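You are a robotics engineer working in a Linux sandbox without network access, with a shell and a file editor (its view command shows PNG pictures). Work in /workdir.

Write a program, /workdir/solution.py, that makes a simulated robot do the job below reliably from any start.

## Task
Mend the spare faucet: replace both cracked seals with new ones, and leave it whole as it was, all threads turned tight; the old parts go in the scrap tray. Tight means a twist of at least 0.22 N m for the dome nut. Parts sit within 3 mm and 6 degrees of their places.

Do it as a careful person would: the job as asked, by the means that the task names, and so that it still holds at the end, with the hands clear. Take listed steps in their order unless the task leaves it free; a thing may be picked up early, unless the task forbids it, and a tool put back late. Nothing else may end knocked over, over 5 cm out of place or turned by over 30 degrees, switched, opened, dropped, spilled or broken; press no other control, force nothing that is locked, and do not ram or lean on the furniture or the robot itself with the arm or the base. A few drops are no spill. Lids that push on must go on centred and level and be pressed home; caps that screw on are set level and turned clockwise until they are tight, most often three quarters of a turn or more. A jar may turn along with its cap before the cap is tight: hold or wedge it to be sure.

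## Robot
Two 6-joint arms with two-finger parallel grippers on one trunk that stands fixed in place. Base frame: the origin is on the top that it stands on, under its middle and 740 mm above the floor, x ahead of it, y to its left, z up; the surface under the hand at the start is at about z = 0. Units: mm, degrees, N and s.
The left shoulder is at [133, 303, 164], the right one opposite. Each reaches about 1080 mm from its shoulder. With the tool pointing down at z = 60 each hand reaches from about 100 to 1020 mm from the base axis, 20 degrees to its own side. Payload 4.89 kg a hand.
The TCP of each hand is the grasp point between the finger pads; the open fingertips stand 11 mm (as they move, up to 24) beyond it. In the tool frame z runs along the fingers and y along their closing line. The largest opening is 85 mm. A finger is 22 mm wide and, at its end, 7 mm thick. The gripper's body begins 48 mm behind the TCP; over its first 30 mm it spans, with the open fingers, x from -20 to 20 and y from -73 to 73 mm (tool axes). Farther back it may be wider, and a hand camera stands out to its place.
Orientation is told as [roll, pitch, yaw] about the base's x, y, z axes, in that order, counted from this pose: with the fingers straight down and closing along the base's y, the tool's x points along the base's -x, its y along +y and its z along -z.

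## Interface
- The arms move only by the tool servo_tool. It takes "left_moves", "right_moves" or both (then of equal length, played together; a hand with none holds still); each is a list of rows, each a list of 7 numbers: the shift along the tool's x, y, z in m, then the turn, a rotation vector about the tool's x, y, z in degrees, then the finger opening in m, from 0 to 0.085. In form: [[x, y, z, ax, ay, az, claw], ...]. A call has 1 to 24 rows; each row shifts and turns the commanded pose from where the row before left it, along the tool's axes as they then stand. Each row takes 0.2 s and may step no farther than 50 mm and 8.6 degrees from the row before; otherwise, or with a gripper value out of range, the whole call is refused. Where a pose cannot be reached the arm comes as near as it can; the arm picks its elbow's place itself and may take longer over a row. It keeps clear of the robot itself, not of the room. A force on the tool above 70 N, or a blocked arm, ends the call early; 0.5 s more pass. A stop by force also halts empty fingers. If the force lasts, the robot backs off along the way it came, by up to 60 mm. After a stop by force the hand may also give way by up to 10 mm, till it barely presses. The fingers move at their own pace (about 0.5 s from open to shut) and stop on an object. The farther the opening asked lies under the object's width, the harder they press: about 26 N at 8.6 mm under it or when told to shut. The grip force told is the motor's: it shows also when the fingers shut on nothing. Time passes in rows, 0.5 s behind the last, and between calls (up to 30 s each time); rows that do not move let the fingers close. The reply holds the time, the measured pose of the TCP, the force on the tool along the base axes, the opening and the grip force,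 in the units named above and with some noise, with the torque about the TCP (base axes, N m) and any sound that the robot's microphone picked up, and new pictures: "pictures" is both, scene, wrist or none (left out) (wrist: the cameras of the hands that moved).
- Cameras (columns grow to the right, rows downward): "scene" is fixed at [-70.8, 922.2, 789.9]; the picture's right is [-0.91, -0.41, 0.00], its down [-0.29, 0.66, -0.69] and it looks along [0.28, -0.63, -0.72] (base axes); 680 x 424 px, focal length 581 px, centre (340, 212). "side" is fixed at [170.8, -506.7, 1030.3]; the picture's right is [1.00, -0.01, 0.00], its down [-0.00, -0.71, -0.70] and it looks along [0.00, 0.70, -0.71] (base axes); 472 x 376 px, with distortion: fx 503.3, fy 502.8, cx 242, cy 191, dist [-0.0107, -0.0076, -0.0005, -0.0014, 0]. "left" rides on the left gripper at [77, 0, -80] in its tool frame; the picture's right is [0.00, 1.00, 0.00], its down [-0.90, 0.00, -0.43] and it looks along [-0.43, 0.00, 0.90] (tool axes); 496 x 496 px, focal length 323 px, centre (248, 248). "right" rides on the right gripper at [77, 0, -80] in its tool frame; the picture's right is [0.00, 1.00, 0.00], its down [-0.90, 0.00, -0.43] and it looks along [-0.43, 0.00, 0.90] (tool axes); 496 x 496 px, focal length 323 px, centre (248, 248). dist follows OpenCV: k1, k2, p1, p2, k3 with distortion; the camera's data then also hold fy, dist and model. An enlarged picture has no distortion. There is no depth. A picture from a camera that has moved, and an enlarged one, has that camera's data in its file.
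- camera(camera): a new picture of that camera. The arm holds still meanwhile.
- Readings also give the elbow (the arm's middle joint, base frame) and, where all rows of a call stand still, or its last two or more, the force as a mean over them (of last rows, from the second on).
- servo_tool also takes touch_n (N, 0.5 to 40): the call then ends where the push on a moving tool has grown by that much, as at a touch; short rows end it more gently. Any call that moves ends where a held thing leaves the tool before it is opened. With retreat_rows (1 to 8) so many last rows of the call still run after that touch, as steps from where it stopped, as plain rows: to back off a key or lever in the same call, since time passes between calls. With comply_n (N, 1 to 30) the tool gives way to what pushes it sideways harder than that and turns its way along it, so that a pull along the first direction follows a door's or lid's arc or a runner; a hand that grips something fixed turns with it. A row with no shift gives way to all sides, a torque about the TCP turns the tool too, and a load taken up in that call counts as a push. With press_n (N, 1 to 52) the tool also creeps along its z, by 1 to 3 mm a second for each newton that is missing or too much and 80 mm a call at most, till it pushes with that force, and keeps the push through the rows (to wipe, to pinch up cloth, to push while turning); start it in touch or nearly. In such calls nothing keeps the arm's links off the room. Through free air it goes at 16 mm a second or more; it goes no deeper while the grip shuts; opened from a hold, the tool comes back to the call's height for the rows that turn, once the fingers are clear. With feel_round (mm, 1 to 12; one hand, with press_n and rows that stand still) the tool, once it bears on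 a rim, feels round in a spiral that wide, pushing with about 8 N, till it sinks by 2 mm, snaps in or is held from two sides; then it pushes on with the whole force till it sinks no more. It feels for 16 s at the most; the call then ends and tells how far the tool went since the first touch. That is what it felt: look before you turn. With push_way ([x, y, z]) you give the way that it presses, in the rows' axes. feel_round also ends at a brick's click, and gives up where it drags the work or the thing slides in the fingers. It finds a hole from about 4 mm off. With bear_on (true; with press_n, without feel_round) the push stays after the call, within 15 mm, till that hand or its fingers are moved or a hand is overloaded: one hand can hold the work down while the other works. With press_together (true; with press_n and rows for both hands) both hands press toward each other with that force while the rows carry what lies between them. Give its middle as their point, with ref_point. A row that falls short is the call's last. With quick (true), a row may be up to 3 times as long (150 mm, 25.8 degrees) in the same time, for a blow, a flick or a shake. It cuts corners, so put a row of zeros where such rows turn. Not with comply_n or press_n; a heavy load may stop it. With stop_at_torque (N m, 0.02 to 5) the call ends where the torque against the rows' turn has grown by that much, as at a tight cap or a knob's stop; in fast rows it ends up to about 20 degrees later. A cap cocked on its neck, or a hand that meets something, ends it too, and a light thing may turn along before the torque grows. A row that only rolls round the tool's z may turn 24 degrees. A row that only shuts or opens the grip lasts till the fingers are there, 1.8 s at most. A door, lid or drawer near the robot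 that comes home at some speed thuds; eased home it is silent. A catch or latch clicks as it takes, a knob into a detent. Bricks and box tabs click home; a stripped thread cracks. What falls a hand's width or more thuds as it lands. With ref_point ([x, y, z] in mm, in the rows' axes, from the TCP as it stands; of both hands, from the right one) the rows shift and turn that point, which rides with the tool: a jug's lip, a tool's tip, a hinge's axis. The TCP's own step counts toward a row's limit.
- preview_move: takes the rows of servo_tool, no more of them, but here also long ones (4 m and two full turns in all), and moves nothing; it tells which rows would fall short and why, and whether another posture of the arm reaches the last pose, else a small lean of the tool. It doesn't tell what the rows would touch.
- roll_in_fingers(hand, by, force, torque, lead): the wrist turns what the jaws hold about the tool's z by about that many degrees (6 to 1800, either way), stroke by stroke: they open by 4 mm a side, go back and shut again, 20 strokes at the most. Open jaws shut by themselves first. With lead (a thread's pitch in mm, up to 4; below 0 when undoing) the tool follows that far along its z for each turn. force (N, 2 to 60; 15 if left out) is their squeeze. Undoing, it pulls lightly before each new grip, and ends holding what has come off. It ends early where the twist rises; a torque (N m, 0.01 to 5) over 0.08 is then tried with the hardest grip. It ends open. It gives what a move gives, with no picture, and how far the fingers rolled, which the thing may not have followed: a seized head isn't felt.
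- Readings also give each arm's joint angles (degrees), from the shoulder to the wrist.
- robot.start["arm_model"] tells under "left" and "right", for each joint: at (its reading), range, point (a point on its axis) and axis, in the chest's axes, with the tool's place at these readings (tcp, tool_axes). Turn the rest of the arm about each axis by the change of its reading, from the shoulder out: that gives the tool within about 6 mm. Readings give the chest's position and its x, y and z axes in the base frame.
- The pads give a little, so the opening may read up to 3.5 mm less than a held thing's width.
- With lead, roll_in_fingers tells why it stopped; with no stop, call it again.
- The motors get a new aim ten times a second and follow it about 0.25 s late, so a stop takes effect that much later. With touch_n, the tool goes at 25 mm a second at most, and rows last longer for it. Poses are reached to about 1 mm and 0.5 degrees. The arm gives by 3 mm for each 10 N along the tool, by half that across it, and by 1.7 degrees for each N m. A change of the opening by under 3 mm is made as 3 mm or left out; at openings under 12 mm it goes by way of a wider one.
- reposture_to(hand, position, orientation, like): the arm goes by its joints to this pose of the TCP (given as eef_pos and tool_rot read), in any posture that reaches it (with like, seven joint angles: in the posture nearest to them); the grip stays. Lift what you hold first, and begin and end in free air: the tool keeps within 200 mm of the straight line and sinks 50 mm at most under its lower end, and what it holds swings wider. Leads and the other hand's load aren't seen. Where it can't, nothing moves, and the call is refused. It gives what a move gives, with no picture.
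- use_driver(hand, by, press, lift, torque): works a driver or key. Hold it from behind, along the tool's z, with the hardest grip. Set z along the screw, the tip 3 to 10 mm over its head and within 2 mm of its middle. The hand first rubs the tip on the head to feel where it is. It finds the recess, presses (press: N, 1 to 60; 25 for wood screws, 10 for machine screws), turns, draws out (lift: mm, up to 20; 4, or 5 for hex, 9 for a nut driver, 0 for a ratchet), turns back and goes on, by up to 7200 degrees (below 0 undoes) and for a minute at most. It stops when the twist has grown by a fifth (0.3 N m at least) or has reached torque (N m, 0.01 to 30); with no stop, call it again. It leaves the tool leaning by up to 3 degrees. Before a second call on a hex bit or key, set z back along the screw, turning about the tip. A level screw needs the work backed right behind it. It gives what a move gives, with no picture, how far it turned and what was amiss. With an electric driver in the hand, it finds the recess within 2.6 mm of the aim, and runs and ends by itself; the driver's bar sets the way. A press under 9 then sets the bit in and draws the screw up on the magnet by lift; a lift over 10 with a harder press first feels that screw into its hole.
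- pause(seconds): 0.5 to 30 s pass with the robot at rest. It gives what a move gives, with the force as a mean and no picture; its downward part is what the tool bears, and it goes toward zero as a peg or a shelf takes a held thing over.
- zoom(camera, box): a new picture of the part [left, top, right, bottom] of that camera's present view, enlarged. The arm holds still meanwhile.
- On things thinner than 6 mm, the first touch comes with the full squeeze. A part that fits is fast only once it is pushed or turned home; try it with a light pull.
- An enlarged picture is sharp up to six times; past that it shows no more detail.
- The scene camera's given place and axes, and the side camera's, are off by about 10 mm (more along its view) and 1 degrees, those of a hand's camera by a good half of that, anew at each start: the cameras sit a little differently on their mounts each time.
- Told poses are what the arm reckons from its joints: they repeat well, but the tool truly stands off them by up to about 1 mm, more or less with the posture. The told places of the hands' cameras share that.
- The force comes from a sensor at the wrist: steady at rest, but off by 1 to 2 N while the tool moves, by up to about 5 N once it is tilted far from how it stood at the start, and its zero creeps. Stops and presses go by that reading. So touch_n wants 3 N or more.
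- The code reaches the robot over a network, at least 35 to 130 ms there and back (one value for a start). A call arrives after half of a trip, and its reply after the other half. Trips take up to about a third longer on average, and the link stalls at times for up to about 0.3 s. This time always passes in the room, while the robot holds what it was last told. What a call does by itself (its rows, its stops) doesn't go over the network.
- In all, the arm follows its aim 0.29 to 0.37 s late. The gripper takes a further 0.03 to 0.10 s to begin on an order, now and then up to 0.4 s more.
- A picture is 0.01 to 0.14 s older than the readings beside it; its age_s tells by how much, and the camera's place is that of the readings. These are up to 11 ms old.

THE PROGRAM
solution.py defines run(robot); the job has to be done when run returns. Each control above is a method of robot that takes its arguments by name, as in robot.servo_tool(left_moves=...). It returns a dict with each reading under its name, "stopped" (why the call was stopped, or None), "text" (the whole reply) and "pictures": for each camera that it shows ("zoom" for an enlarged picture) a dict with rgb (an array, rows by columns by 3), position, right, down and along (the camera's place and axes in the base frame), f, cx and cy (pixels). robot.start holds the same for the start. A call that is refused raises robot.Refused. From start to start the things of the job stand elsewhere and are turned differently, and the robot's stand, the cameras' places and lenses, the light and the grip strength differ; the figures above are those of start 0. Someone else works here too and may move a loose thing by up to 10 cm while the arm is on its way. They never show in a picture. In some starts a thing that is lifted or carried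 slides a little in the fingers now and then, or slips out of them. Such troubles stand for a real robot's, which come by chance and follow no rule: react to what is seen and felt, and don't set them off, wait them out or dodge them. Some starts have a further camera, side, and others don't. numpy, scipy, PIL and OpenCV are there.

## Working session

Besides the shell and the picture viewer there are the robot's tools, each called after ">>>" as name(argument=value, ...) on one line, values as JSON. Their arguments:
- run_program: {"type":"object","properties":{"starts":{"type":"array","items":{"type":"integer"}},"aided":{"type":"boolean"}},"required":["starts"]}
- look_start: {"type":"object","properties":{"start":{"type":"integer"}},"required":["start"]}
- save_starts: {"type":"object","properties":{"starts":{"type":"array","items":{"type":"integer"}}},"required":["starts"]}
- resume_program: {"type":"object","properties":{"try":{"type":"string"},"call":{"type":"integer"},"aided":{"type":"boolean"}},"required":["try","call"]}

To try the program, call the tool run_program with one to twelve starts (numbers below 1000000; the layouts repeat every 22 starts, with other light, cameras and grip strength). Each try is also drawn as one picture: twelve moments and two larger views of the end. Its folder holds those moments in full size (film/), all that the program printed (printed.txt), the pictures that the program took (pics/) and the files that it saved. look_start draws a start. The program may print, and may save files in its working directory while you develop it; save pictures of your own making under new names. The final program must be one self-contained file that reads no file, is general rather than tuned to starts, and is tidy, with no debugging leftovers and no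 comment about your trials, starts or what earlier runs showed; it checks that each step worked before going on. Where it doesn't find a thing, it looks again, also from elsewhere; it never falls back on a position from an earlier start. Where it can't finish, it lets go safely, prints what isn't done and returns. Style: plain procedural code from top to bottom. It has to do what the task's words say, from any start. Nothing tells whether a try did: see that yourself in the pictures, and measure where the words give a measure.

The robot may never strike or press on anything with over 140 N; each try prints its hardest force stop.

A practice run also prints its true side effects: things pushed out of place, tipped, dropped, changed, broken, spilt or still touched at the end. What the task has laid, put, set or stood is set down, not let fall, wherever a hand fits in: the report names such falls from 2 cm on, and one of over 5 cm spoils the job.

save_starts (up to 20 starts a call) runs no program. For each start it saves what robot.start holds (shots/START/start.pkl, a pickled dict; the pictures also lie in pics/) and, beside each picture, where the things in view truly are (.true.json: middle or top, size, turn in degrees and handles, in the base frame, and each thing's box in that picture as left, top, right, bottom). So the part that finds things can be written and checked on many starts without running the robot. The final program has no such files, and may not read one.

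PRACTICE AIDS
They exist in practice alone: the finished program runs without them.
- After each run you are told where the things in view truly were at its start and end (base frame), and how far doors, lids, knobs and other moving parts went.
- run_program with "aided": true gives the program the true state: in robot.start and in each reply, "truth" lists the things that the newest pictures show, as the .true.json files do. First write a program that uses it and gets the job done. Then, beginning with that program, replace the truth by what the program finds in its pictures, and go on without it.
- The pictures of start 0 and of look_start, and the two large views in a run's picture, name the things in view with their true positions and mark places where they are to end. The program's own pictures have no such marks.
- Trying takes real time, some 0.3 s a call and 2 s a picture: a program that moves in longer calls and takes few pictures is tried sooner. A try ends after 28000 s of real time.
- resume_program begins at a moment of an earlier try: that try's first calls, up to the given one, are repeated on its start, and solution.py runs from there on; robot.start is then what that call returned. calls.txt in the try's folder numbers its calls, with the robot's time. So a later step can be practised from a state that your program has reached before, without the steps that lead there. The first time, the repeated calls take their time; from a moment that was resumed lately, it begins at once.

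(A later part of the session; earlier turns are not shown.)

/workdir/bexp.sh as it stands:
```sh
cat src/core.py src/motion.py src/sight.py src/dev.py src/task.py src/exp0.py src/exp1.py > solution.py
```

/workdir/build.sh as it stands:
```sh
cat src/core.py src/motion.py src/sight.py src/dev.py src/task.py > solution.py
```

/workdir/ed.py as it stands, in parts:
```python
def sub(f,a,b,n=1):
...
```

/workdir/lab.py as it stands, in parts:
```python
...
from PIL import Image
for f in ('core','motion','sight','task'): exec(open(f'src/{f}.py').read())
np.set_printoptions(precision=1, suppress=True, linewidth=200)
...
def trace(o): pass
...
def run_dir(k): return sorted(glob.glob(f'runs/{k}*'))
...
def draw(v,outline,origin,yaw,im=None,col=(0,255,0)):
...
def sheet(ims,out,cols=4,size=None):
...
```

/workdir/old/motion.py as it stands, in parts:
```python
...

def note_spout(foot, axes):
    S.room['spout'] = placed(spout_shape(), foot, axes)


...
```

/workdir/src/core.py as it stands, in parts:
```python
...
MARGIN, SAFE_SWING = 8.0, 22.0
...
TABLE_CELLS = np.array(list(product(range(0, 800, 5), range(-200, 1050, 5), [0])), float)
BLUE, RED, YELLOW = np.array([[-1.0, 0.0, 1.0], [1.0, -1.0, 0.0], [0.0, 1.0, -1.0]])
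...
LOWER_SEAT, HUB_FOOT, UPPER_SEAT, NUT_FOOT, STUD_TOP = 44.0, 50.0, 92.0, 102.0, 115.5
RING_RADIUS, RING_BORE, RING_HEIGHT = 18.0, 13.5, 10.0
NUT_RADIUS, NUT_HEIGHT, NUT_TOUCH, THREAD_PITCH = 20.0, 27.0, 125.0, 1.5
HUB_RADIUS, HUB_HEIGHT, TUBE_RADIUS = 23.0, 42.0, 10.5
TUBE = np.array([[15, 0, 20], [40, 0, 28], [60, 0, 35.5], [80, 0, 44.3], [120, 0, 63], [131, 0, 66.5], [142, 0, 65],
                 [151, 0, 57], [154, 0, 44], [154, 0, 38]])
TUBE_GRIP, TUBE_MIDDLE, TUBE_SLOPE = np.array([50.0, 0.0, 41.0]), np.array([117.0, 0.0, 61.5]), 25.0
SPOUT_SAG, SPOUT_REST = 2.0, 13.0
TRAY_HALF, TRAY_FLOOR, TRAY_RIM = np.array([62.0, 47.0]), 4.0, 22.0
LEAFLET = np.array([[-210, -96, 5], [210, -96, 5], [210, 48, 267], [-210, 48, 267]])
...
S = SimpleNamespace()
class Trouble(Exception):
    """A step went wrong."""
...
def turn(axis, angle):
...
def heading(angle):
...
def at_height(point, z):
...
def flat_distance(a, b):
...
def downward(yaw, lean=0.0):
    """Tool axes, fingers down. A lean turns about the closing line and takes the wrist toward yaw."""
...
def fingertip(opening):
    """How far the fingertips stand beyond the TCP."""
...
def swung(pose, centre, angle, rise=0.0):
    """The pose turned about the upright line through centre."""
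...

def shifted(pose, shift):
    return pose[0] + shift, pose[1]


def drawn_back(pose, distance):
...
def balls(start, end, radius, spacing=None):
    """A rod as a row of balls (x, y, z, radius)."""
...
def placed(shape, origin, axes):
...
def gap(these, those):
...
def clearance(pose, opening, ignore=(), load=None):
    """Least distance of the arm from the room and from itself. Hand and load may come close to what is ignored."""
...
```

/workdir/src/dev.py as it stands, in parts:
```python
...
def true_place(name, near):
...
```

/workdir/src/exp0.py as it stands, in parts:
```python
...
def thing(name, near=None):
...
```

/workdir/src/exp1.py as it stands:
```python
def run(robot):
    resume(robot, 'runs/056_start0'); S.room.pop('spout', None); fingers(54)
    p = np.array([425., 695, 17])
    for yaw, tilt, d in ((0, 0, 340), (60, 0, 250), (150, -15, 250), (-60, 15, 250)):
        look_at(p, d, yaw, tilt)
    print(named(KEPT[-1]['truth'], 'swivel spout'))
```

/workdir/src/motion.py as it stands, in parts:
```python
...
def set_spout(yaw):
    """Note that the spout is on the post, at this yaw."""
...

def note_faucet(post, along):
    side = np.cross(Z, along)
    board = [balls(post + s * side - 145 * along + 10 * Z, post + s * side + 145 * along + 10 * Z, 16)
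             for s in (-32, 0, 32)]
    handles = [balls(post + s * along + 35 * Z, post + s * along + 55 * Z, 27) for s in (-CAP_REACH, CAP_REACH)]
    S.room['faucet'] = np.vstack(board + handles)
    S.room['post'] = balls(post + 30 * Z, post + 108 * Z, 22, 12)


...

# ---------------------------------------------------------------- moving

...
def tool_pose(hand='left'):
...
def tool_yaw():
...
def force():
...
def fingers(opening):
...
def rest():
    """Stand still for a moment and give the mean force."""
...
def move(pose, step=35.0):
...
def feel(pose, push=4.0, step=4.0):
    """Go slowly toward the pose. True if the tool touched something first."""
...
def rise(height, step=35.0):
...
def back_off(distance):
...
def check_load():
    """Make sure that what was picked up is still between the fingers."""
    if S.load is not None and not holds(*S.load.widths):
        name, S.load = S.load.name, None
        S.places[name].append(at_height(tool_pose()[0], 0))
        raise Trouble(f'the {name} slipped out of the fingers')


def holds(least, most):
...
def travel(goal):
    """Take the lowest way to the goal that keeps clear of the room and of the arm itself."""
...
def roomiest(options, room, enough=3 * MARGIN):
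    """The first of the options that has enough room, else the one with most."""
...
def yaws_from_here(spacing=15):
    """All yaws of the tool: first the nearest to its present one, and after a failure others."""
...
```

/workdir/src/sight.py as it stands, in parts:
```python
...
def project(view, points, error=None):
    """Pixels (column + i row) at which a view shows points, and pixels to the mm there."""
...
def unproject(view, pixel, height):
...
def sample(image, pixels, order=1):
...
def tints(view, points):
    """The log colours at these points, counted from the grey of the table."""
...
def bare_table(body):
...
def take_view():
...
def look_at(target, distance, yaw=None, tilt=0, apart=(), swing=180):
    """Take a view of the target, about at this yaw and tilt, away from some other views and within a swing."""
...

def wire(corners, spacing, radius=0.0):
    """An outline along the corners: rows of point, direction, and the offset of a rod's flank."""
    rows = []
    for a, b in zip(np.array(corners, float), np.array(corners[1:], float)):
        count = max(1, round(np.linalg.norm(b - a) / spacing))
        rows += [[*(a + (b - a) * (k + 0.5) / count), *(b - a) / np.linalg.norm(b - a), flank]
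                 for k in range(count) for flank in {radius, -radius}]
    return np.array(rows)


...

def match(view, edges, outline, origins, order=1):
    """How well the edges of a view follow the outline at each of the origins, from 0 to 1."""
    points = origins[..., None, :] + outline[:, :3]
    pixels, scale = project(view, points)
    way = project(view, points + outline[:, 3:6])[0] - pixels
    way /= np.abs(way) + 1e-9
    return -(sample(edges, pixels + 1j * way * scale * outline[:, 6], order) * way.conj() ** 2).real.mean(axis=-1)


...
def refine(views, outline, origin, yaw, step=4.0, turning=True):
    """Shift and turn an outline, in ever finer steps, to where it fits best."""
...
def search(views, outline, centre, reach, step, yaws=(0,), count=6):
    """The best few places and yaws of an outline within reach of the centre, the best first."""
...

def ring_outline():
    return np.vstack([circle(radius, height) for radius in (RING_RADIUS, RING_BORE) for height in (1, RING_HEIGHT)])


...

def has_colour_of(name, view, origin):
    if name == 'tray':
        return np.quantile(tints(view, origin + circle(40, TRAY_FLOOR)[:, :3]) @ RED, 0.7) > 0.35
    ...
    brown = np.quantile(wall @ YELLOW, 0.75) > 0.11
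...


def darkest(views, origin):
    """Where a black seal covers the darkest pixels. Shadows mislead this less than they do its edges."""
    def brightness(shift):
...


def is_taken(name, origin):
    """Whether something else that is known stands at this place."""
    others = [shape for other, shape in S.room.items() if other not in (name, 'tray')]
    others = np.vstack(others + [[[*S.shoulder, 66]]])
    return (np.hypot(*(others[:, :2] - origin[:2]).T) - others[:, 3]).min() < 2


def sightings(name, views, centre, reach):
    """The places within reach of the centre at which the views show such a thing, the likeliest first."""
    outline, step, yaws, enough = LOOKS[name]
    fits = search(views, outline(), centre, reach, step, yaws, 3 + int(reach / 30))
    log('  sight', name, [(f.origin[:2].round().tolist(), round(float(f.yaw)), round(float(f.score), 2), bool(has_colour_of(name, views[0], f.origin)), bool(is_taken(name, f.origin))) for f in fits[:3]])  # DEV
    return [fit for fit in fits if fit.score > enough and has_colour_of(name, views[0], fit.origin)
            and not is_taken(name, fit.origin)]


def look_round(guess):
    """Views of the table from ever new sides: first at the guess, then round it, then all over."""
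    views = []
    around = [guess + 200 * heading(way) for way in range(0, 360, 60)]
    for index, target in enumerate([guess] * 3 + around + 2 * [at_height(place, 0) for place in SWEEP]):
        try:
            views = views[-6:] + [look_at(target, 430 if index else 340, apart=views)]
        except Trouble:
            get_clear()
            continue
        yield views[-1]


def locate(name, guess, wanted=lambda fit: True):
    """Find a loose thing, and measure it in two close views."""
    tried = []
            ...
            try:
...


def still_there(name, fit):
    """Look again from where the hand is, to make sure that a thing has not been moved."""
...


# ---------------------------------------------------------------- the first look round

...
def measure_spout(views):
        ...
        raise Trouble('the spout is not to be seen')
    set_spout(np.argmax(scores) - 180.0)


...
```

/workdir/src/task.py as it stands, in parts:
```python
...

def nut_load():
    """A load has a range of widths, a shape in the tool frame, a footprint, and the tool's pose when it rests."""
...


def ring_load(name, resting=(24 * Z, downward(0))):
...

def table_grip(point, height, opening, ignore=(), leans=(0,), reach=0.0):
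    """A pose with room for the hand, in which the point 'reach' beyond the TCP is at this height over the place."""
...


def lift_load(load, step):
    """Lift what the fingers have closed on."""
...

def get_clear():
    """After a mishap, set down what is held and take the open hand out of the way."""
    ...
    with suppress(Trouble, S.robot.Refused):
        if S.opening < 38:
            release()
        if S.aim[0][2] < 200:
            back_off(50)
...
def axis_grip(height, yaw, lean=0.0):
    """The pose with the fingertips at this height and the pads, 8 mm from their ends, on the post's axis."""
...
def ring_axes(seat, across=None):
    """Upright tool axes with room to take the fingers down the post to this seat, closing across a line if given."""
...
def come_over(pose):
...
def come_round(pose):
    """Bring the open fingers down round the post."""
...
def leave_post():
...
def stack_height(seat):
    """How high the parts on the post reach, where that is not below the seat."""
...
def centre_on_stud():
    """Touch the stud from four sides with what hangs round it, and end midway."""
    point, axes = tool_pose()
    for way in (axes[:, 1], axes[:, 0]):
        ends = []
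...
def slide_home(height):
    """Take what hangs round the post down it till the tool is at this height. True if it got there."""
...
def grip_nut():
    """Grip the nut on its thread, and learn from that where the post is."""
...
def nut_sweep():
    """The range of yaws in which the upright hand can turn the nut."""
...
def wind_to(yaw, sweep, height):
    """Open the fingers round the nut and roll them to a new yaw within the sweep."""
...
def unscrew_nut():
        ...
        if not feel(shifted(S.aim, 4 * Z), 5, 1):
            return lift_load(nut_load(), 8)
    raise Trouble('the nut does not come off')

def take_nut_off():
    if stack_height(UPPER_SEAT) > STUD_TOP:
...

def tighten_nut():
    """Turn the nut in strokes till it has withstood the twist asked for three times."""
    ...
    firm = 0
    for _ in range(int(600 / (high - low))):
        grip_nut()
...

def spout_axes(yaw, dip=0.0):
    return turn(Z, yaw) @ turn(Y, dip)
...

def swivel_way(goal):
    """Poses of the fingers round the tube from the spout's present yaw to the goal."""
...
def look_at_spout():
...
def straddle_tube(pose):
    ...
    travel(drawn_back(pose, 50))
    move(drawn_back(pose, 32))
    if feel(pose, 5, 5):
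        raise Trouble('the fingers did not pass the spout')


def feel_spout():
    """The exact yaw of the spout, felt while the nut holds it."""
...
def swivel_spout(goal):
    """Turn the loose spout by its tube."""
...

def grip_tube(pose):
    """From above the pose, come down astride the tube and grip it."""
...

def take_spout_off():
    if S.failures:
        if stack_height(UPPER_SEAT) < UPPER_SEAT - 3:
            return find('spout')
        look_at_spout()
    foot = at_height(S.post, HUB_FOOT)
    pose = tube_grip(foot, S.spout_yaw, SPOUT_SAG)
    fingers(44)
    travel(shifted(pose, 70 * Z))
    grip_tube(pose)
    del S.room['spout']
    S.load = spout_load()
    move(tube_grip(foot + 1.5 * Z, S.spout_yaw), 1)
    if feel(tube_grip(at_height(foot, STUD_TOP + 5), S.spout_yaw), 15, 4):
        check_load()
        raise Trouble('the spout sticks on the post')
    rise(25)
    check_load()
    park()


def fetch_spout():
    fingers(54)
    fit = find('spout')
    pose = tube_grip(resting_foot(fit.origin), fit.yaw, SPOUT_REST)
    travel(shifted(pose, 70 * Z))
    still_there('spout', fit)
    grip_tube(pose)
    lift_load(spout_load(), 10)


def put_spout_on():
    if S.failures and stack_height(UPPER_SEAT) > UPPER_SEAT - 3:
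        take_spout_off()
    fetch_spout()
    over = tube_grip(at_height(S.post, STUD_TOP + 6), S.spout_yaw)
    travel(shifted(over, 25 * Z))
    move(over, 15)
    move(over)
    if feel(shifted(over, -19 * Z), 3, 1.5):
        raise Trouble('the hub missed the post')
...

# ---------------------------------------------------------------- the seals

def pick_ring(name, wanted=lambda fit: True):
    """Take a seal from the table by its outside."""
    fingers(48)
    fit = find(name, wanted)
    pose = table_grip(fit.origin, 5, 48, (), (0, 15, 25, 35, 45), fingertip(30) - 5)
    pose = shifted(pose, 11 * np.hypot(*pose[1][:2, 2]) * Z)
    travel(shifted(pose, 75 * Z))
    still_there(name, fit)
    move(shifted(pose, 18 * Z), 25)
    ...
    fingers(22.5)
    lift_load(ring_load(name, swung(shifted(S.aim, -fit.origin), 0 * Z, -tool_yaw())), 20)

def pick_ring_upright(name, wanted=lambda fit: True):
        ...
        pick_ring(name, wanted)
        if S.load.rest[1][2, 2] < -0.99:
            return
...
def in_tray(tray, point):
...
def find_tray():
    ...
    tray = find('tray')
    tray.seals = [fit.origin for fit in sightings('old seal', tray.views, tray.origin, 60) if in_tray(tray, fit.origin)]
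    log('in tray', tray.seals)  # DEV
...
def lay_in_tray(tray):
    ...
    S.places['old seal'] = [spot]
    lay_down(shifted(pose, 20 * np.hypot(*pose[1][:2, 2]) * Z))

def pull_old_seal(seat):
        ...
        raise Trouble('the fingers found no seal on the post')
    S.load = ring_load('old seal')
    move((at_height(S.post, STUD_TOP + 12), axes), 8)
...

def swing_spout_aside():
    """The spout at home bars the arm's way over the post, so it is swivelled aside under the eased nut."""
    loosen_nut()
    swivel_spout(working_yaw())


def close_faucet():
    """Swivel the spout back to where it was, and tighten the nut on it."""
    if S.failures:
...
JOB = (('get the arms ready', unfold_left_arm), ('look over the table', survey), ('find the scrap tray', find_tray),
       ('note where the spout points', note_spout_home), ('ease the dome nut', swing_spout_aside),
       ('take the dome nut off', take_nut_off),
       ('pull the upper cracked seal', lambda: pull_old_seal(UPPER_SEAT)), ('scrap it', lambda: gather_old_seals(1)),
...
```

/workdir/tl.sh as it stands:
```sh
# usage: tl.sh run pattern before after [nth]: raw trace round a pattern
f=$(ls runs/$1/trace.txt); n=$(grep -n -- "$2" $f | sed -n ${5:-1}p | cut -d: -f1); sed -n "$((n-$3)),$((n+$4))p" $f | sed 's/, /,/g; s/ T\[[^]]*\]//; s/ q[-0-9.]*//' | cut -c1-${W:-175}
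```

```bash
cd /workdir && mkdir -p old2 && cp src/* old2/ && python - <<'EOF'
from ed import sub
import re
def between(f,a,b,new):
    f='src/'+f+'.py'; s=open(f).read(); i=s.index(a); j=s.index(b,i) if b else len(s); open(f,'w').write(s[:i]+new+s[j:])

# ---- core
sub('core','''NUT_RADIUS, NUT_HEIGHT, NUT_TOUCH, THREAD_PITCH = 20.0, 27.0, 125.0, 1.5''','NUT_RADIUS, NUT_WALL, NUT_HEIGHT, THREAD_PITCH = 20.0, 18.0, 27.0, 1.5')
sub('core','''TUBE_GRIP, TUBE_MIDDLE, TUBE_SLOPE = np.array([50.0, 0.0, 41.0]), np.array([117.0, 0.0, 61.5]), 25.0
SPOUT_SAG, SPOUT_REST = 2.0, 13.0
''','''TUBE_GRIP, TUBE_MIDDLE = np.array([50.0, 0.0, 32.0]), np.array([117.0, 0.0, 61.5])
TUBE_SLOPE, SPOUT_SAG = 24.0, 2.0
''')
sub('core','''def shifted(pose, shift):''','''def within(frame, pose):
    """A pose that is given in a frame, in the base frame."""
    return frame[0] + frame[1] @ pose[0], frame[1] @ pose[1]


def inverse(frame):
    return -frame[1].T @ frame[0], frame[1].T


def shifted(pose, shift):''')

# ---- things
open('src/things.py','w').write('''

# ---------------------------------------------------------------- models of the things

def wire(corners, spacing, radius=0.0):
    """An outline along the corners: rows of point, direction, and the offset of a rod's flank."""
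    rows = []
    for a, b in zip(np.array(corners, float), np.array(corners[1:], float)):
        count = max(1, round(np.linalg.norm(b - a) / spacing))
        rows += [[*(a + (b - a) * (k + 0.5) / count), *(b - a) / np.linalg.norm(b - a), flank]
                 for k in range(count) for flank in {radius, -radius}]
    return np.array(rows)


def circle(radius, height, count=16):
    return np.array([[*(radius * heading(angle) + height * Z), *heading(angle + 90), 0]
                     for angle in np.arange(count) * 360 / count])


def turned(outline, axes, shift=(0, 0, 0)):
    return np.column_stack([outline[:, :3] @ axes.T + shift, outline[:, 3:6] @ axes.T, outline[:, 6]])


def rods(corners, radius):
    return np.vstack([balls(a, b, radius) for a, b in zip(corners, corners[1:])])


def way_to_lie(outline, dip=0.0, height=0.0, onto=0, tilt=0):
    """Its outline, the dip of its x axis and the height of its origin; the roll to bring it to, and the hand's tilt."""
    return SimpleNamespace(outline=np.vstack(outline), dip=dip, height=height, onto=onto, tilt=tilt)


def kinds_of_things():
    """Each kind's shape, how it is searched for and gripped, and how it lies when rolled about its x axis."""
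    rims = [circle(radius, height) for radius in (RING_RADIUS, RING_BORE) for height in (1, RING_HEIGHT)]
    seal = SimpleNamespace(shape=np.array([[0, 0, 5, RING_RADIUS]]), step=4, score=0.35,
                           widths=(10, 39), opening=48, squeeze=22.5, grip=5 * Z, slope=0, flips=(90, -90),
                           lies={0: way_to_lie(rims), 90: way_to_lie(rims, 0, RING_RADIUS, 0, 30)})
    dome = [[NUT_RADIUS * np.cos(a), 0, NUT_WALL + (NUT_HEIGHT - NUT_WALL) * np.sin(a)] for a in np.linspace(0, np.pi, 7)]
    flank = [circle(NUT_RADIUS, 0), wire([0 * Z, NUT_WALL * Z], 4, NUT_RADIUS), wire(dome, 4)]
    nut = SimpleNamespace(shape=np.array([[0, 0, 12, NUT_RADIUS + 3]]), step=4, score=0.27,
                          widths=(37, 43), opening=56, squeeze=25, grip=11 * Z, slope=0, flips=(90, -90),
                          lies={0: way_to_lie([circle(NUT_RADIUS, NUT_WALL, 24)]),
                                90: way_to_lie(flank, 0, NUT_RADIUS, 0, 39),
                                180: way_to_lie([circle(NUT_RADIUS, 0, 24), circle(10, 0)], 0, NUT_HEIGHT, 90, 39)})
    tube = wire(TUBE[1:8], 8, TUBE_RADIUS)
    flank = [wire(TUBE[1:], 8, TUBE_RADIUS), wire([0 * Z, HUB_HEIGHT * Z], 7, HUB_RADIUS - 1),
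             circle(HUB_RADIUS, 0, 12), circle(HUB_RADIUS - 2, HUB_HEIGHT, 12)]
    spout = SimpleNamespace(shape=np.vstack([balls(18 * Z, 24 * Z, HUB_RADIUS + 3), rods(TUBE, TUBE_RADIUS + 1)]),
                            step=6, score=0.3,
                            widths=(17, 25), opening=35, squeeze=0, grip=TUBE_GRIP, slope=TUBE_SLOPE, flips=(0, 180),
                            lies={0: way_to_lie([tube, circle(HUB_RADIUS, HUB_HEIGHT), circle(13, HUB_HEIGHT)], 13, 5.2),
                                  94: way_to_lie(flank, 2.8, HUB_RADIUS, 0, 32),
                                  -94: way_to_lie(flank, 2.8, HUB_RADIUS, 0, 32),
                                  180: way_to_lie([tube, circle(HUB_RADIUS, 0), circle(13, 0)], -13, 45.5, 94, 50)})
    x, y = TRAY_HALF
    sides = [[[12 - x, s * y, TRAY_RIM], [x - 12, s * y, TRAY_RIM]] for s in (-1, 1)]
    ends = [[[s * x, 12 - y, TRAY_RIM], [s * x, y - 12, TRAY_RIM]] for s in (-1, 1)]
    tray = SimpleNamespace(shape=rods([[x, y, 14], [x, -y, 14], [-x, -y, 14], [-x, y, 14], [x, y, 14]], 8),
                           step=8, score=0.4, lies={0: way_to_lie([wire(side, 12) for side in sides + ends])})
    return {'new seal': seal, 'old seal': seal, 'nut': nut, 'spout': spout, 'tray': tray}


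KINDS = kinds_of_things()


def lying(name, spot=0 * Z, yaw=0, roll=0):
    """The frame of a thing that lies on the table."""
    lie = KINDS[name].lies[roll]
    return at_height(spot, lie.height), turn(Z, yaw) @ turn(Y, lie.dip) @ turn(X, roll)


def note_loose(name, spot, yaw, roll=0):
    """Remember where a thing lies on the table. Seals are too low to be in the way."""
    S.places[name].append(spot)
    if 'seal' not in name:
        S.room[name] = placed(KINDS[name].shape, *lying(name, spot, yaw, roll))


def spout_on_post(height=HUB_FOOT, dip=0.0):
    return at_height(S.post, height), turn(Z, S.spout_yaw) @ turn(Y, dip)


def note_spout(yaw):
    """Remember that the spout is on the post, at this yaw."""
    S.spout_yaw = yaw
    S.room['spout'] = placed(rods(TUBE, TUBE_RADIUS + 1), *spout_on_post())


''')
s=open('src/motion.py').read(); i=s.index('def note_faucet'); j=s.index('# ---------------------------------------------------------------- moving')
open('src/things.py','a').write(s[i:j].rstrip()+'\n'); open('src/motion.py','w').write('\n\n'+s[j:])
sub('motion','holds(*S.load.widths)','holds(*KINDS[S.load.name].widths)')

# ---- sight
between('sight','def wire(','def match(','')
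between('sight','def ring_outline','def has_colour_of','')
between('sight','def is_taken','def look_round','''def is_taken(name, origin):
    """Whether something else that is known stands at this place, or it is too far off to belong to this job."""
    others = [shape for other, shape in S.room.items() if other not in (name, 'tray')]
    others = np.vstack(others + [[[*S.shoulder, 66]]])
    return (np.hypot(*(others[:, :2] - origin[:2]).T) - others[:, 3]).min() < 2 or flat_distance(origin, S.post) > 680


def sightings(name, views, centre, reach, rolls=(0,)):
    """The places within reach of the centre at which the views show such a thing, the likeliest first."""
    kind, fits = KINDS[name], []
    for roll in rolls:
        foot, axes = lying(name, roll=roll)
        outline = turned(kind.lies[roll].outline, axes, foot)
        size = np.linalg.norm(outline[:, :2], axis=1).mean()
        yaws = (0,) if size < 30 and roll != 90 else np.arange(0, 360, np.degrees(1.3 * kind.step / size))
        for fit in search(views, outline, centre, reach, kind.step, yaws, 3 + int(reach / 30)):
            fit.outline, fit.roll = outline, roll
            fit.middle = fit.origin + turn(Z, fit.yaw) @ outline[:, :3].mean(axis=0)
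            fits.append(fit)
    fits.sort(key=lambda fit: 0.05 * (fit.roll != 0) - fit.score)
    log('  sight', name, [(f.origin[:2].round().tolist(), round(float(f.yaw)), f.roll, round(float(f.score), 2), int(has_colour_of(name, views[0], f)), int(is_taken(name, f.origin))) for f in fits[:3]])  # DEV
    return [fit for fit in fits if fit.score > kind.score and has_colour_of(name, views[0], fit)
            and not is_taken(name, fit.middle)]


''')
between('sight','def has_colour_of','def darkest','''def has_colour_of(name, view, fit):
    if name == 'tray':
        return np.quantile(tints(view, fit.origin + circle(40, TRAY_FLOOR)[:, :3]) @ RED, 0.7) > 0.35
    foot, axes = lying(name, fit.origin, fit.yaw, fit.roll)
    wall = np.vstack([circle((RING_RADIUS + RING_BORE) / 2, height, 24)[:, :3] for height in (5, RING_HEIGHT)])
    wall, table = tints(view, foot + wall @ axes.T), tints(view, fit.origin + circle(RING_RADIUS + 12, 0)[:, :3])
    brown = np.quantile(wall @ YELLOW, 0.75) > 0.11
    black = not brown and np.median(wall) - np.median(table) < -0.45
    return {'new seal': black, 'old seal': brown, 'nut': not black and not brown, 'spout': True}[name]


''')
between('sight','def locate(','# ---------------------------------------------------------------- the first look round','''def locate(name, guess, wanted):
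    """Find a loose thing, and measure its place and the way it lies in two close views."""
    tried, rolls = [], list(KINDS[name].lies)
    for view in look_round(at_height(guess, 0)):
        found = sightings(name, [view], unproject(view, view.centre, 0), int(0.6 * view.place[2]), rolls)
        for rough in sorted(found, key=lambda fit: flat_distance(fit.origin, guess) > 25)[:3]:
            if not wanted(rough) or sum(flat_distance(rough.middle, place) < 15 for place in tried) > 1:
                continue
            tried.append(rough.middle)
            try:
                close = [look_at(rough.middle, 250)]
                close.append(look_at(rough.middle, 250, rough.yaw + 90 if name == 'spout' else None, -15, close))
            except Trouble:
                get_clear()
                close = [view]
            for fit in sightings(name, close, rough.origin, 6 * KINDS[name].step, rolls)[:1]:
                fit.views = close
                if name == 'new seal' and fit.roll == 0:
                    fit.origin = darkest(close, fit.origin)
                log('located', name, fit.origin, fit.yaw, fit.roll, fit.score, true_place(name, fit.origin))  # DEV
                return fit
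    raise Trouble(f'the {name} is nowhere to be seen')


def find(name, wanted=lambda fit: True):
    """Look for a loose thing, beginning where it was last known to be."""
    fit = locate(name, S.places[name].pop() if S.places[name] else S.post, wanted)
    note_loose(name, fit.origin, fit.yaw, fit.roll)
    return fit


def check_still_there(name, fit):
    """Look again from where the hand is, to make sure that a thing has not been moved."""
    view = take_view()
    again = refine([view], fit.outline, fit.origin, fit.yaw, turning=False)
    share = sample(view.free, project(view, fit.origin + fit.outline[:, :3] @ turn(Z, fit.yaw).T)[0]).mean()
    log('again', name, again.origin - fit.origin, again.score, share)  # DEV
    if again.score < 0.6 * KINDS[name].score * share:
        raise Trouble(f'the {name} is no longer where it was')


''')
sub('sight','set_spout(','note_spout(')

# ---- task
s=open('src/task.py').read().replace('set_spout(','note_spout(').replace('still_there(','check_still_there('); open('src/task.py','w').write(s)
between('task','def nut_load','def table_grip','''def hold_on(name, tilt=0, flip=0, lean=0, reach=17, point=None):
    """The tool's pose in a thing's frame: astride its grip point, tilted about its x axis and leaned along it."""
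    kind = KINDS[name]
    axes = turn(Y, -kind.slope) @ turn(X, tilt) @ turn(Y, lean) @ downward(flip)
    return (kind.grip if point is None else point) - reach * axes[:, 2], axes


def usual_hold(name):
    return S.spout_hold if name == 'spout' else (23.5 * Z, downward(0))


def load_of(name, hold=None):
    """A thing in the fingers: its shape in the tool's frame, and the roll and hold with which it is set down."""
    hold = hold or usual_hold(name)
    return SimpleNamespace(name=name, shape=placed(KINDS[name].shape, *inverse(hold)), roll=0, hold=hold)


def lift_load(load, step=15):
    """Lift what the fingers have closed on."""
    S.load = load
    S.room.pop(load.name, None)
    del S.places[load.name][-1:]
    check_load()
    rise(50, step)
    check_load()


def release():
    width, S.load = S.now['left_gripper_width'], None
    fingers(width + 5)
    fingers(width + 13)


def lay_down(pose, slack):
    """Set the load down where it touches, not more than the slack above the pose, and draw the open hand off it."""
    travel(shifted(pose, 50 * Z))
    move(shifted(pose, 24 * Z), 20)
    touched = feel(shifted(pose, 8 * Z), 4, 4) or feel(shifted(pose, -8 * Z), 3, 2)
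    if tool_pose()[0][2] > pose[0][2] + 4:
        touched = feel(shifted(pose, -8 * Z), 9, 2)
    check_load()
    log('laid at', tool_pose()[0][2] - pose[0][2])  # DEV
    if not touched or tool_pose()[0][2] > pose[0][2] + slack:
        raise Trouble(f'the {S.load.name} did not come to rest')
    name = S.load.name
    release()
    if 'seal' in name:
        fingers(44)
    back_off(50)


def park():
    """Set the load down on bare table near the faucet, where the hand has room to take it up again."""
    def room(option):
        frame = lying(load.name, *option, load.roll)
        body = placed(KINDS[load.name].shape, *frame) + [0, 0, 0, 22]
        apart = gap(body, things) - 10
        if apart < MARGIN or not bare_table(body):
            return -1
        poses = within(frame, load.hold), within(lying(load.name, *option), usual_hold(load.name))
        return min(apart, *(clearance(shifted(pose, up * Z), 54) + spare
                            for pose, spare in zip(poses, (30 * (load.hold[1][2, 2] > -0.9), 0)) for up in (0, 60)))
    load, yaws = S.load, yaws_from_here(30)
    things = np.vstack(list(S.room.values()) + [[[*place, 35]] for place in S.places['new seal']])
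    spot, yaw = roomiest([(S.post + reach * heading(way), yaw) for reach in range(140, 400, 30)
                          for way in range(105, -106, -15) for yaw in yaws], room, 45)
    log('park', load.name, spot, yaw)  # DEV
    S.bare[np.linalg.norm(TABLE_CELLS - spot, axis=1) < 25] = False
    lay_down(within(lying(load.name, spot, yaw, load.roll), load.hold), 24)
    note_loose(load.name, spot, yaw, load.roll)


def come_astride(pose):
    """From some way back, bring the open fingers down both sides of a thing."""
    move(drawn_back(pose, 32))
    if feel(pose, 5, 5) and np.linalg.norm(tool_pose()[0] - pose[0]) > 4:
        raise Trouble('the fingers came down on something')


def roll_over(name, fit):
    """Take up a thing that has fallen over, and set it down almost a quarter turn nearer to upright."""
    def pose_for(option):
        return within(lying(name, fit.origin, option[0], fit.roll), hold_on(name, tilt - fit.roll, option[1]))
    kind, lie = KINDS[name], KINDS[name].lies[fit.roll]
    tilt, short = np.sign(fit.roll) * np.array([lie.tilt, 12])
    yaws = yaws_from_here() if (name, fit.roll) == ('nut', 180) else [fit.yaw]
    option = roomiest(product(yaws, kind.flips), lambda option: min(
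        clearance(drawn_back(pose_for(option), back), kind.opening, (name,)) for back in (0, 60)))
    fingers(kind.opening)
    travel(drawn_back(pose_for(option), 60))
    come_astride(pose_for(option))
    fingers(kind.squeeze)
    load = load_of(name, hold_on(name, tilt - fit.roll, option[1]))
    load.roll, load.hold = lie.onto, hold_on(name, tilt - fit.roll + short, option[1])
    lift_load(load)
    park()


def find_upright(name, wanted=lambda fit: True):
    for _ in range(5):
        fit = find(name, wanted)
        if fit.roll == 0:
            return fit
        roll_over(name, fit)
    raise Trouble(f'the {name} does not stay upright')


''')
between('task','def lift_load(load, step):','def get_clear','')
sub('task','''        if S.opening < 38:
            release()
''','''        if S.now['left_gripper_force'] > 1.5 or S.load:
            release()
''')
sub('task','lift_load(nut_load(), 8)',"lift_load(load_of('nut'), 8)")
between('task','def take_nut_off','def tighten_nut','''def nut_top():
    """The height at which the shut fingertips come down on the dome."""
    pose = at_height(S.post, NUT_FOOT + NUT_HEIGHT + fingertip(0)), ring_axes(UPPER_SEAT)
    come_over(shifted(pose, 0 * Z))
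    fingers(12)
    feel(shifted(pose, -6 * Z), 4, 1.5)
    height = tool_pose()[0][2] - fingertip(0) + (rest()[2] - 0) * 0
    log('nut top', height, force())  # DEV
    leave_post()
    return height


def take_nut_off():
    if S.failures and stack_height(UPPER_SEAT) < STUD_TOP:
        return find('nut')
    unscrew_nut()
    park()


def fetch_nut():
    """Take the nut from the table, with a first grip across the second to bring it to the middle of the pads."""
    def room(yaws):
        return min(clearance((at_height(fit.origin, height), downward(yaw)), 60, ('nut',))
                   for yaw in np.linspace(*yaws, 5) for height in (23.5, 85))
    fit = find_upright('nut')
    first, second = roomiest([(yaw, yaw + way) for way in (90, -90, 60, -60, 0) for yaw in yaws_from_here()], room)
    pose = within(lying('nut', fit.origin, first), usual_hold('nut'))
    fingers(60)
    travel(drawn_back(pose, 60))
    check_still_there('nut', fit)
    come_astride(pose)
    fingers(36)
    fingers(60)
    roll(first - second)
    fingers(25)
    lift_load(load_of('nut'))


def run_nut_down(angle, sweep):
    """Turn the nut that the fingers hold on the stud by this angle, in strokes from the high end of the sweep."""
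    low, high = sweep
    while angle > 0:
        stuck = roll(min(angle, high - low), press_n=4, stop_at_torque=0.2)
        log('stroke', tool_pose()[0], S.now['left_torque'], force(), bool(S.now['stopped']))  # DEV
        angle = 0 if stuck else angle - (high - low)
        if angle > 0:
            wind_to(high, sweep, max(tool_pose()[0][2] - fingertip(40), NUT_FOOT + 0.5))
            fingers(0)
    fingers(54)
    leave_post()


def put_nut_on():
    """Run the nut down to about where it was eased to, so that the spout can still swivel."""
    if S.failures and stack_height(UPPER_SEAT) > STUD_TOP:
        take_nut_off()
    fetch_nut()
    sweep = nut_sweep()
    pose = axis_grip(NUT_FOOT + 0.5, sweep[1])
    travel(shifted(pose, 40 * Z))
    move(shifted(pose, 18 * Z))
    feel(pose, 4, 1.5)
    log('nut met the stud at', tool_pose()[0] - pose[0])  # DEV
    check_load()
    if tool_pose()[0][2] > pose[0][2] + 10:
        raise Trouble('the nut does not go over the stud')
    S.load, proud = None, 4.0
    for _ in range(4):
        run_nut_down(360 * proud / THREAD_PITCH, sweep)
        proud = nut_top() - S.eased_top
        if proud < 0.5:
            return
        fingers(54)
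        come_round(shifted(pose, proud * Z))
        grip_nut()
    raise Trouble('the nut does not run down its thread')


''')
sub('task','for _ in range(int(600 / (high - low))):','for _ in range(int(1000 / (high - low))):')
between('task','def spout_axes','def swivel_way','''def plan_spout_lift():
    """The yaw, nearest to its own, and the hold at which the spout can be lifted and leaves the arm room."""
    def room(option):
        note_spout(option[0])
        over = np.sort([clearance(axis_grip(UPPER_SEAT, yaw), 54, ('post', 'spout')) for yaw in range(0, 360, 30)])
        del S.room['spout']
        return min(over[6], *(clearance(within(spout_on_post(HUB_FOOT + up), option[1]), 40, ('post', 'faucet'),
                                        load_of('spout', option[1]).shape) for up in (0, 45, 90)))
    now = S.spout_yaw
    try:
        return roomiest([(S.home + side * offset, hold_on('spout', lean=lean, reach=9)) for lean in (TUBE_SLOPE, 13)
                         for offset in range(0, 100, 6) for side in (1, -1)], room, 16)
    finally:
        note_spout(now)


def swivel_grip(yaw, tilt, flip):
    """The pose in which the fingers straddle the outer half of the tube, tilted about it."""
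    return within((at_height(S.post, HUB_FOOT), turn(Z, yaw)), hold_on('spout', tilt, flip, 0, 10, TUBE_MIDDLE))


''')
sub('task','''    move(drawn_back(pose, 32))
    if feel(pose, 5, 5):
        raise Trouble('the fingers did not pass the spout')


def feel_spout''','''    come_astride(pose)


def feel_spout''')
between('task','def grip_tube','# ---------------------------------------------------------------- the seals','''def take_spout_off():
    if S.failures:
        if stack_height(UPPER_SEAT) < UPPER_SEAT - 3:
            return find('spout')
        look_at_spout()
    pose = within(spout_on_post(dip=SPOUT_SAG), S.spout_hold)
    fingers(44)
    travel(drawn_back(pose, 70))
    come_astride(pose)
    fingers(0)
    if not holds(*KINDS['spout'].widths):
        raise Trouble('the fingers found no hold on the spout')
    del S.room['spout']
    S.load = load_of('spout')
    move(within(spout_on_post(HUB_FOOT + 1.5), S.spout_hold), 1)
    if feel(within(spout_on_post(STUD_TOP + 5), S.spout_hold), 15, 4):
        check_load()
        raise Trouble('the spout sticks on the post')
    rise(25)
    check_load()
    park()


def fetch_spout():
    """Take the spout with the hold that suits the post. Where there is no room for that, first lay it elsewhere."""
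    def room(hold):
        return min(clearance(drawn_back(within(frame, hold), back), 54, ('spout',)) for back in (0, 70))
    others = [hold_on('spout', 0, flip, lean, 9) for lean in (10, 35, -10) for flip in (0, 180)]
    for _ in range(3):
        fit = find_upright('spout')
        frame = lying('spout', fit.origin, fit.yaw)
        hold = roomiest([S.spout_hold] + others, room, MARGIN)
        fingers(54)
        travel(drawn_back(within(frame, hold), 70))
        check_still_there('spout', fit)
        come_astride(within(frame, hold))
        fingers(0)
        lift_load(load_of('spout', hold), 10)
        if hold is S.spout_hold:
            return
        park()
    raise Trouble('the spout cannot be taken the right way')


def put_spout_on():
    if S.failures and stack_height(UPPER_SEAT) > UPPER_SEAT - 3:
        take_spout_off()
    fetch_spout()
    over = within(spout_on_post(STUD_TOP + 6), S.spout_hold)
    travel(shifted(over, 25 * Z))
    move(over, 15)
    move(over)
    if feel(shifted(over, -19 * Z), 3, 1.5):
        raise Trouble('the hub missed the post')
    centre_on_stud()
    if not slide_home(HUB_FOOT + S.spout_hold[0][2]):
        raise Trouble('the spout does not go home')
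    check_load()
    S.load = None
    note_spout(S.spout_yaw)
    fingers(44)
    back_off(75)


''')
sub('task','for way in (axes[:, 1], axes[:, 0]):','for way in (heading(tool_yaw() + 90), heading(tool_yaw())):')
sub('task','''    fingers(48)
    fit = find(name, wanted)
''','''    fit = find_upright(name, wanted)
''')
sub('task','''    travel(shifted(pose, 75 * Z))
    check''','''    fingers(48)
    travel(shifted(pose, 75 * Z))
    check''')
sub('task','lift_load(ring_load(name, swung(shifted(S.aim, -fit.origin), 0 * Z, -tool_yaw())), 20)','lift_load(load_of(name, within(inverse(lying(name, fit.origin, tool_yaw())), S.aim)), 20)')
sub('task','S.load.rest[1][2, 2]','S.load.hold[1][2, 2]')
sub('task',"S.load = ring_load('old seal')","S.load = load_of('old seal')")
sub('task',"lay_down(shifted(pose, 20 * np.hypot(*pose[1][:2, 2]) * Z))","lay_down(shifted(pose, 20 * np.hypot(*pose[1][:2, 2]) * Z), 8)")
sub('task',"if in_tray(tray, fit.origin)]","if in_tray(tray, fit.origin)]")
between('task','def swing_spout_aside','def close_faucet','''def swing_spout_aside():
    """The spout at home bars the arm's way over the post, so it is swivelled aside under the eased nut."""
    yaw, S.spout_hold = plan_spout_lift()
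    swivel_spout(yaw)
    S.eased_top = nut_top()


''')
sub('task',"""('ease the dome nut', swing_spout_aside),
       ('take the dome nut off'""","""('ease the dome nut', loosen_nut),
       ('swivel the spout aside', swing_spout_aside), ('take the dome nut off'""")
EOF
echo 'cat src/core.py src/things.py src/motion.py src/sight.py src/dev.py src/task.py > solution.py' > build.sh
echo 'cat src/core.py src/things.py src/motion.py src/sight.py src/dev.py src/task.py src/exp0.py src/exp1.py > solution.py' > bexp.sh
sed -i "s/('core','motion','sight','task')/('core','things','motion','sight','task')/" lab.py; sh build.sh; python -m pyflakes solution.py 2>&1 | head; python -c "import solution" && rm trace.txt
cat > t6.py <<'EOF'
exec(open('lab.py').read())
def log(*a): print(*a)
K,V=load('runs/057_start0'); S.post=np.array([255.,520,0])
t=time.time(); sightings('spout',V[:1],unproject(V[0],V[0].centre,0),200,[0,94,-94,180]); print(time.time()-t)
def log(*a): pass
for vs in ([V[1],V[2]],[V[1],V[3]],[V[2],V[3]]):
    for roll in (0,94,-94,180): print(roll,[(f.origin[:2].round(),round(f.yaw),round(f.score,2)) for f in sightings('spout',vs,np.array([345,700,0]),66,[roll])[:1]],end=' ')
    print()
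f=sightings('spout',V[1:3],np.array([345,700,0]),66,[94,-94])[0]
sheet([draw(v,f.outline,f.origin,f.yaw) for v in V[1:]],'o.png',3,450)
for run in run_dir('055')+run_dir('056'):
    L=open(run+'/trace.txt').read().split('\n'); v=None
    for l in L:
        if l.startswith('# view'): v=int(l.split()[2])
        if l.startswith('# located spout') and '13]' in l:
            K,V=load(run,(v-1,v)); o=np.array(eval(l[l.index('['):l.index(']')+1])); S.post=at_height(S.room['post'][0],0); S.room={'post':S.room['post']}
            print(run,[(roll,round(f.score,2)) for roll in (0,94,-94,180) for f in sightings('spout',V[v-1:v+1],o,36,[roll])[:1]])
EOF
python t6.py
```

```text
python3.13: No module named pyflakes
  sight spout [([295.0, 645.0], 266, 180, 0.52, 1, 1), ([265.0, 628.0], 278, 180, 0.47, 1, 1), ([295.0, 657.0], 270, 0, 0.4, 1, 1)]
11.528597116470337
0 [(array([361., 773.]), 311, np.float64(0.36))] 94 [(array([381., 764.]), 334, np.float64(0.41))] -94 [(array([370., 762.]), 282, np.float64(0.31))] 180 [(array([364., 775.]), 309, np.float64(0.41))] 
0 [(array([361., 773.]), 310, np.float64(0.35))] 94 [(array([383., 763.]), 332, np.float64(0.42))] -94 [] 180 [(array([365., 774.]), 309, np.float64(0.4))] 
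0 [(array([358., 769.]), 312, np.float64(0.38))] 94 [(array([383., 763.]), 332, np.float64(0.43))] -94 [(array([360., 770.]), 284, np.float64(0.3))] 180 [(array([359., 770.]), 311, np.float64(0.4))] 
runs/055_start2 [(0, np.float64(0.56)), (-94, np.float64(0.31)), (180, np.float64(0.53))]
runs/056_start0 [(0, np.float64(0.37)), (180, np.float64(0.37))]
runs/056_start0 [(0, np.float64(0.47)), (180, np.float64(0.42))]
runs/056_start1 [(0, np.float64(0.4)), (180, np.float64(0.39))]
runs/056_start4 [(0, np.float64(0.43)), (180, np.float64(0.45))]
runs/056_start5 [(0, np.float64(0.52)), (180, np.float64(0.43))]
runs/056_start6 [(0, np.float64(0.5)), (-94, np.float64(0.31)), (180, np.float64(0.43))]
```

View /workdir/o.png

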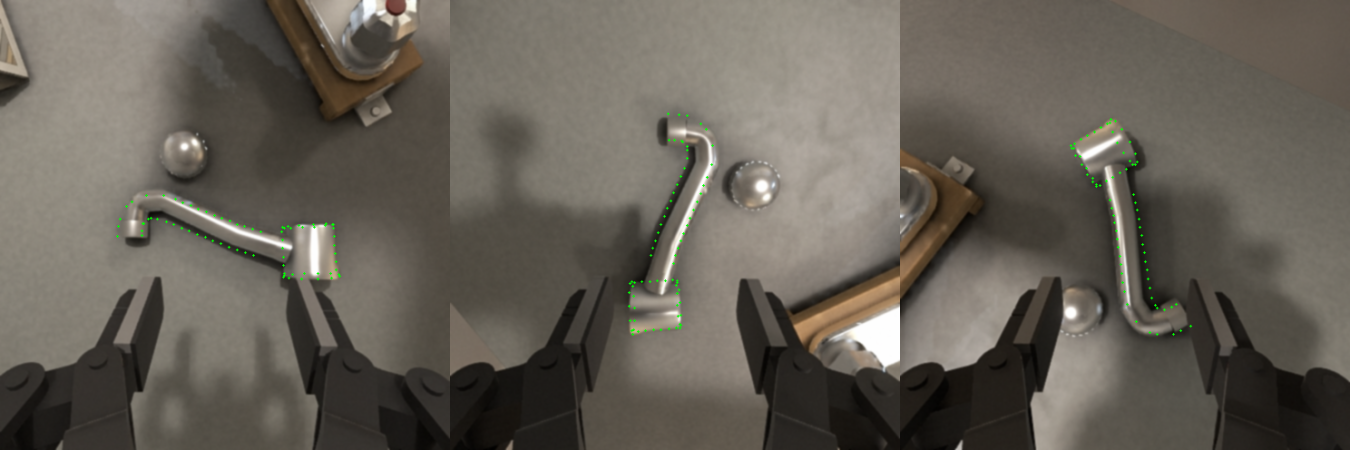

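```bash
cd /workdir; ls; wc -l src/*.py; cat build.sh bexp.sh
```

```text
bexp.sh
build.sh
ed.py
exp.py
lab.py
last.sh
lg.sh
lib0.py
map.py
mont.py
o.png
off.py
old
old2
pics
runs
shots
solution.py
src
start0
t1.py
t2.py
t3.py
t4.py
t5.py
t6.py
t7.py
t_kin.py
t_or.py
tl.sh
tr.py
vis.py
  212 src/core.py
   33 src/dev.py
   14 src/exp0.py
    6 src/exp1.py
  200 src/motion.py
  349 src/sight.py
  778 src/task.py
  101 src/things.py
 1693 total
cat src/core.py src/things.py src/motion.py src/sight.py src/dev.py src/task.py > solution.py
cat src/core.py src/things.py src/motion.py src/sight.py src/dev.py src/task.py src/exp0.py src/exp1.py > solution.py
```

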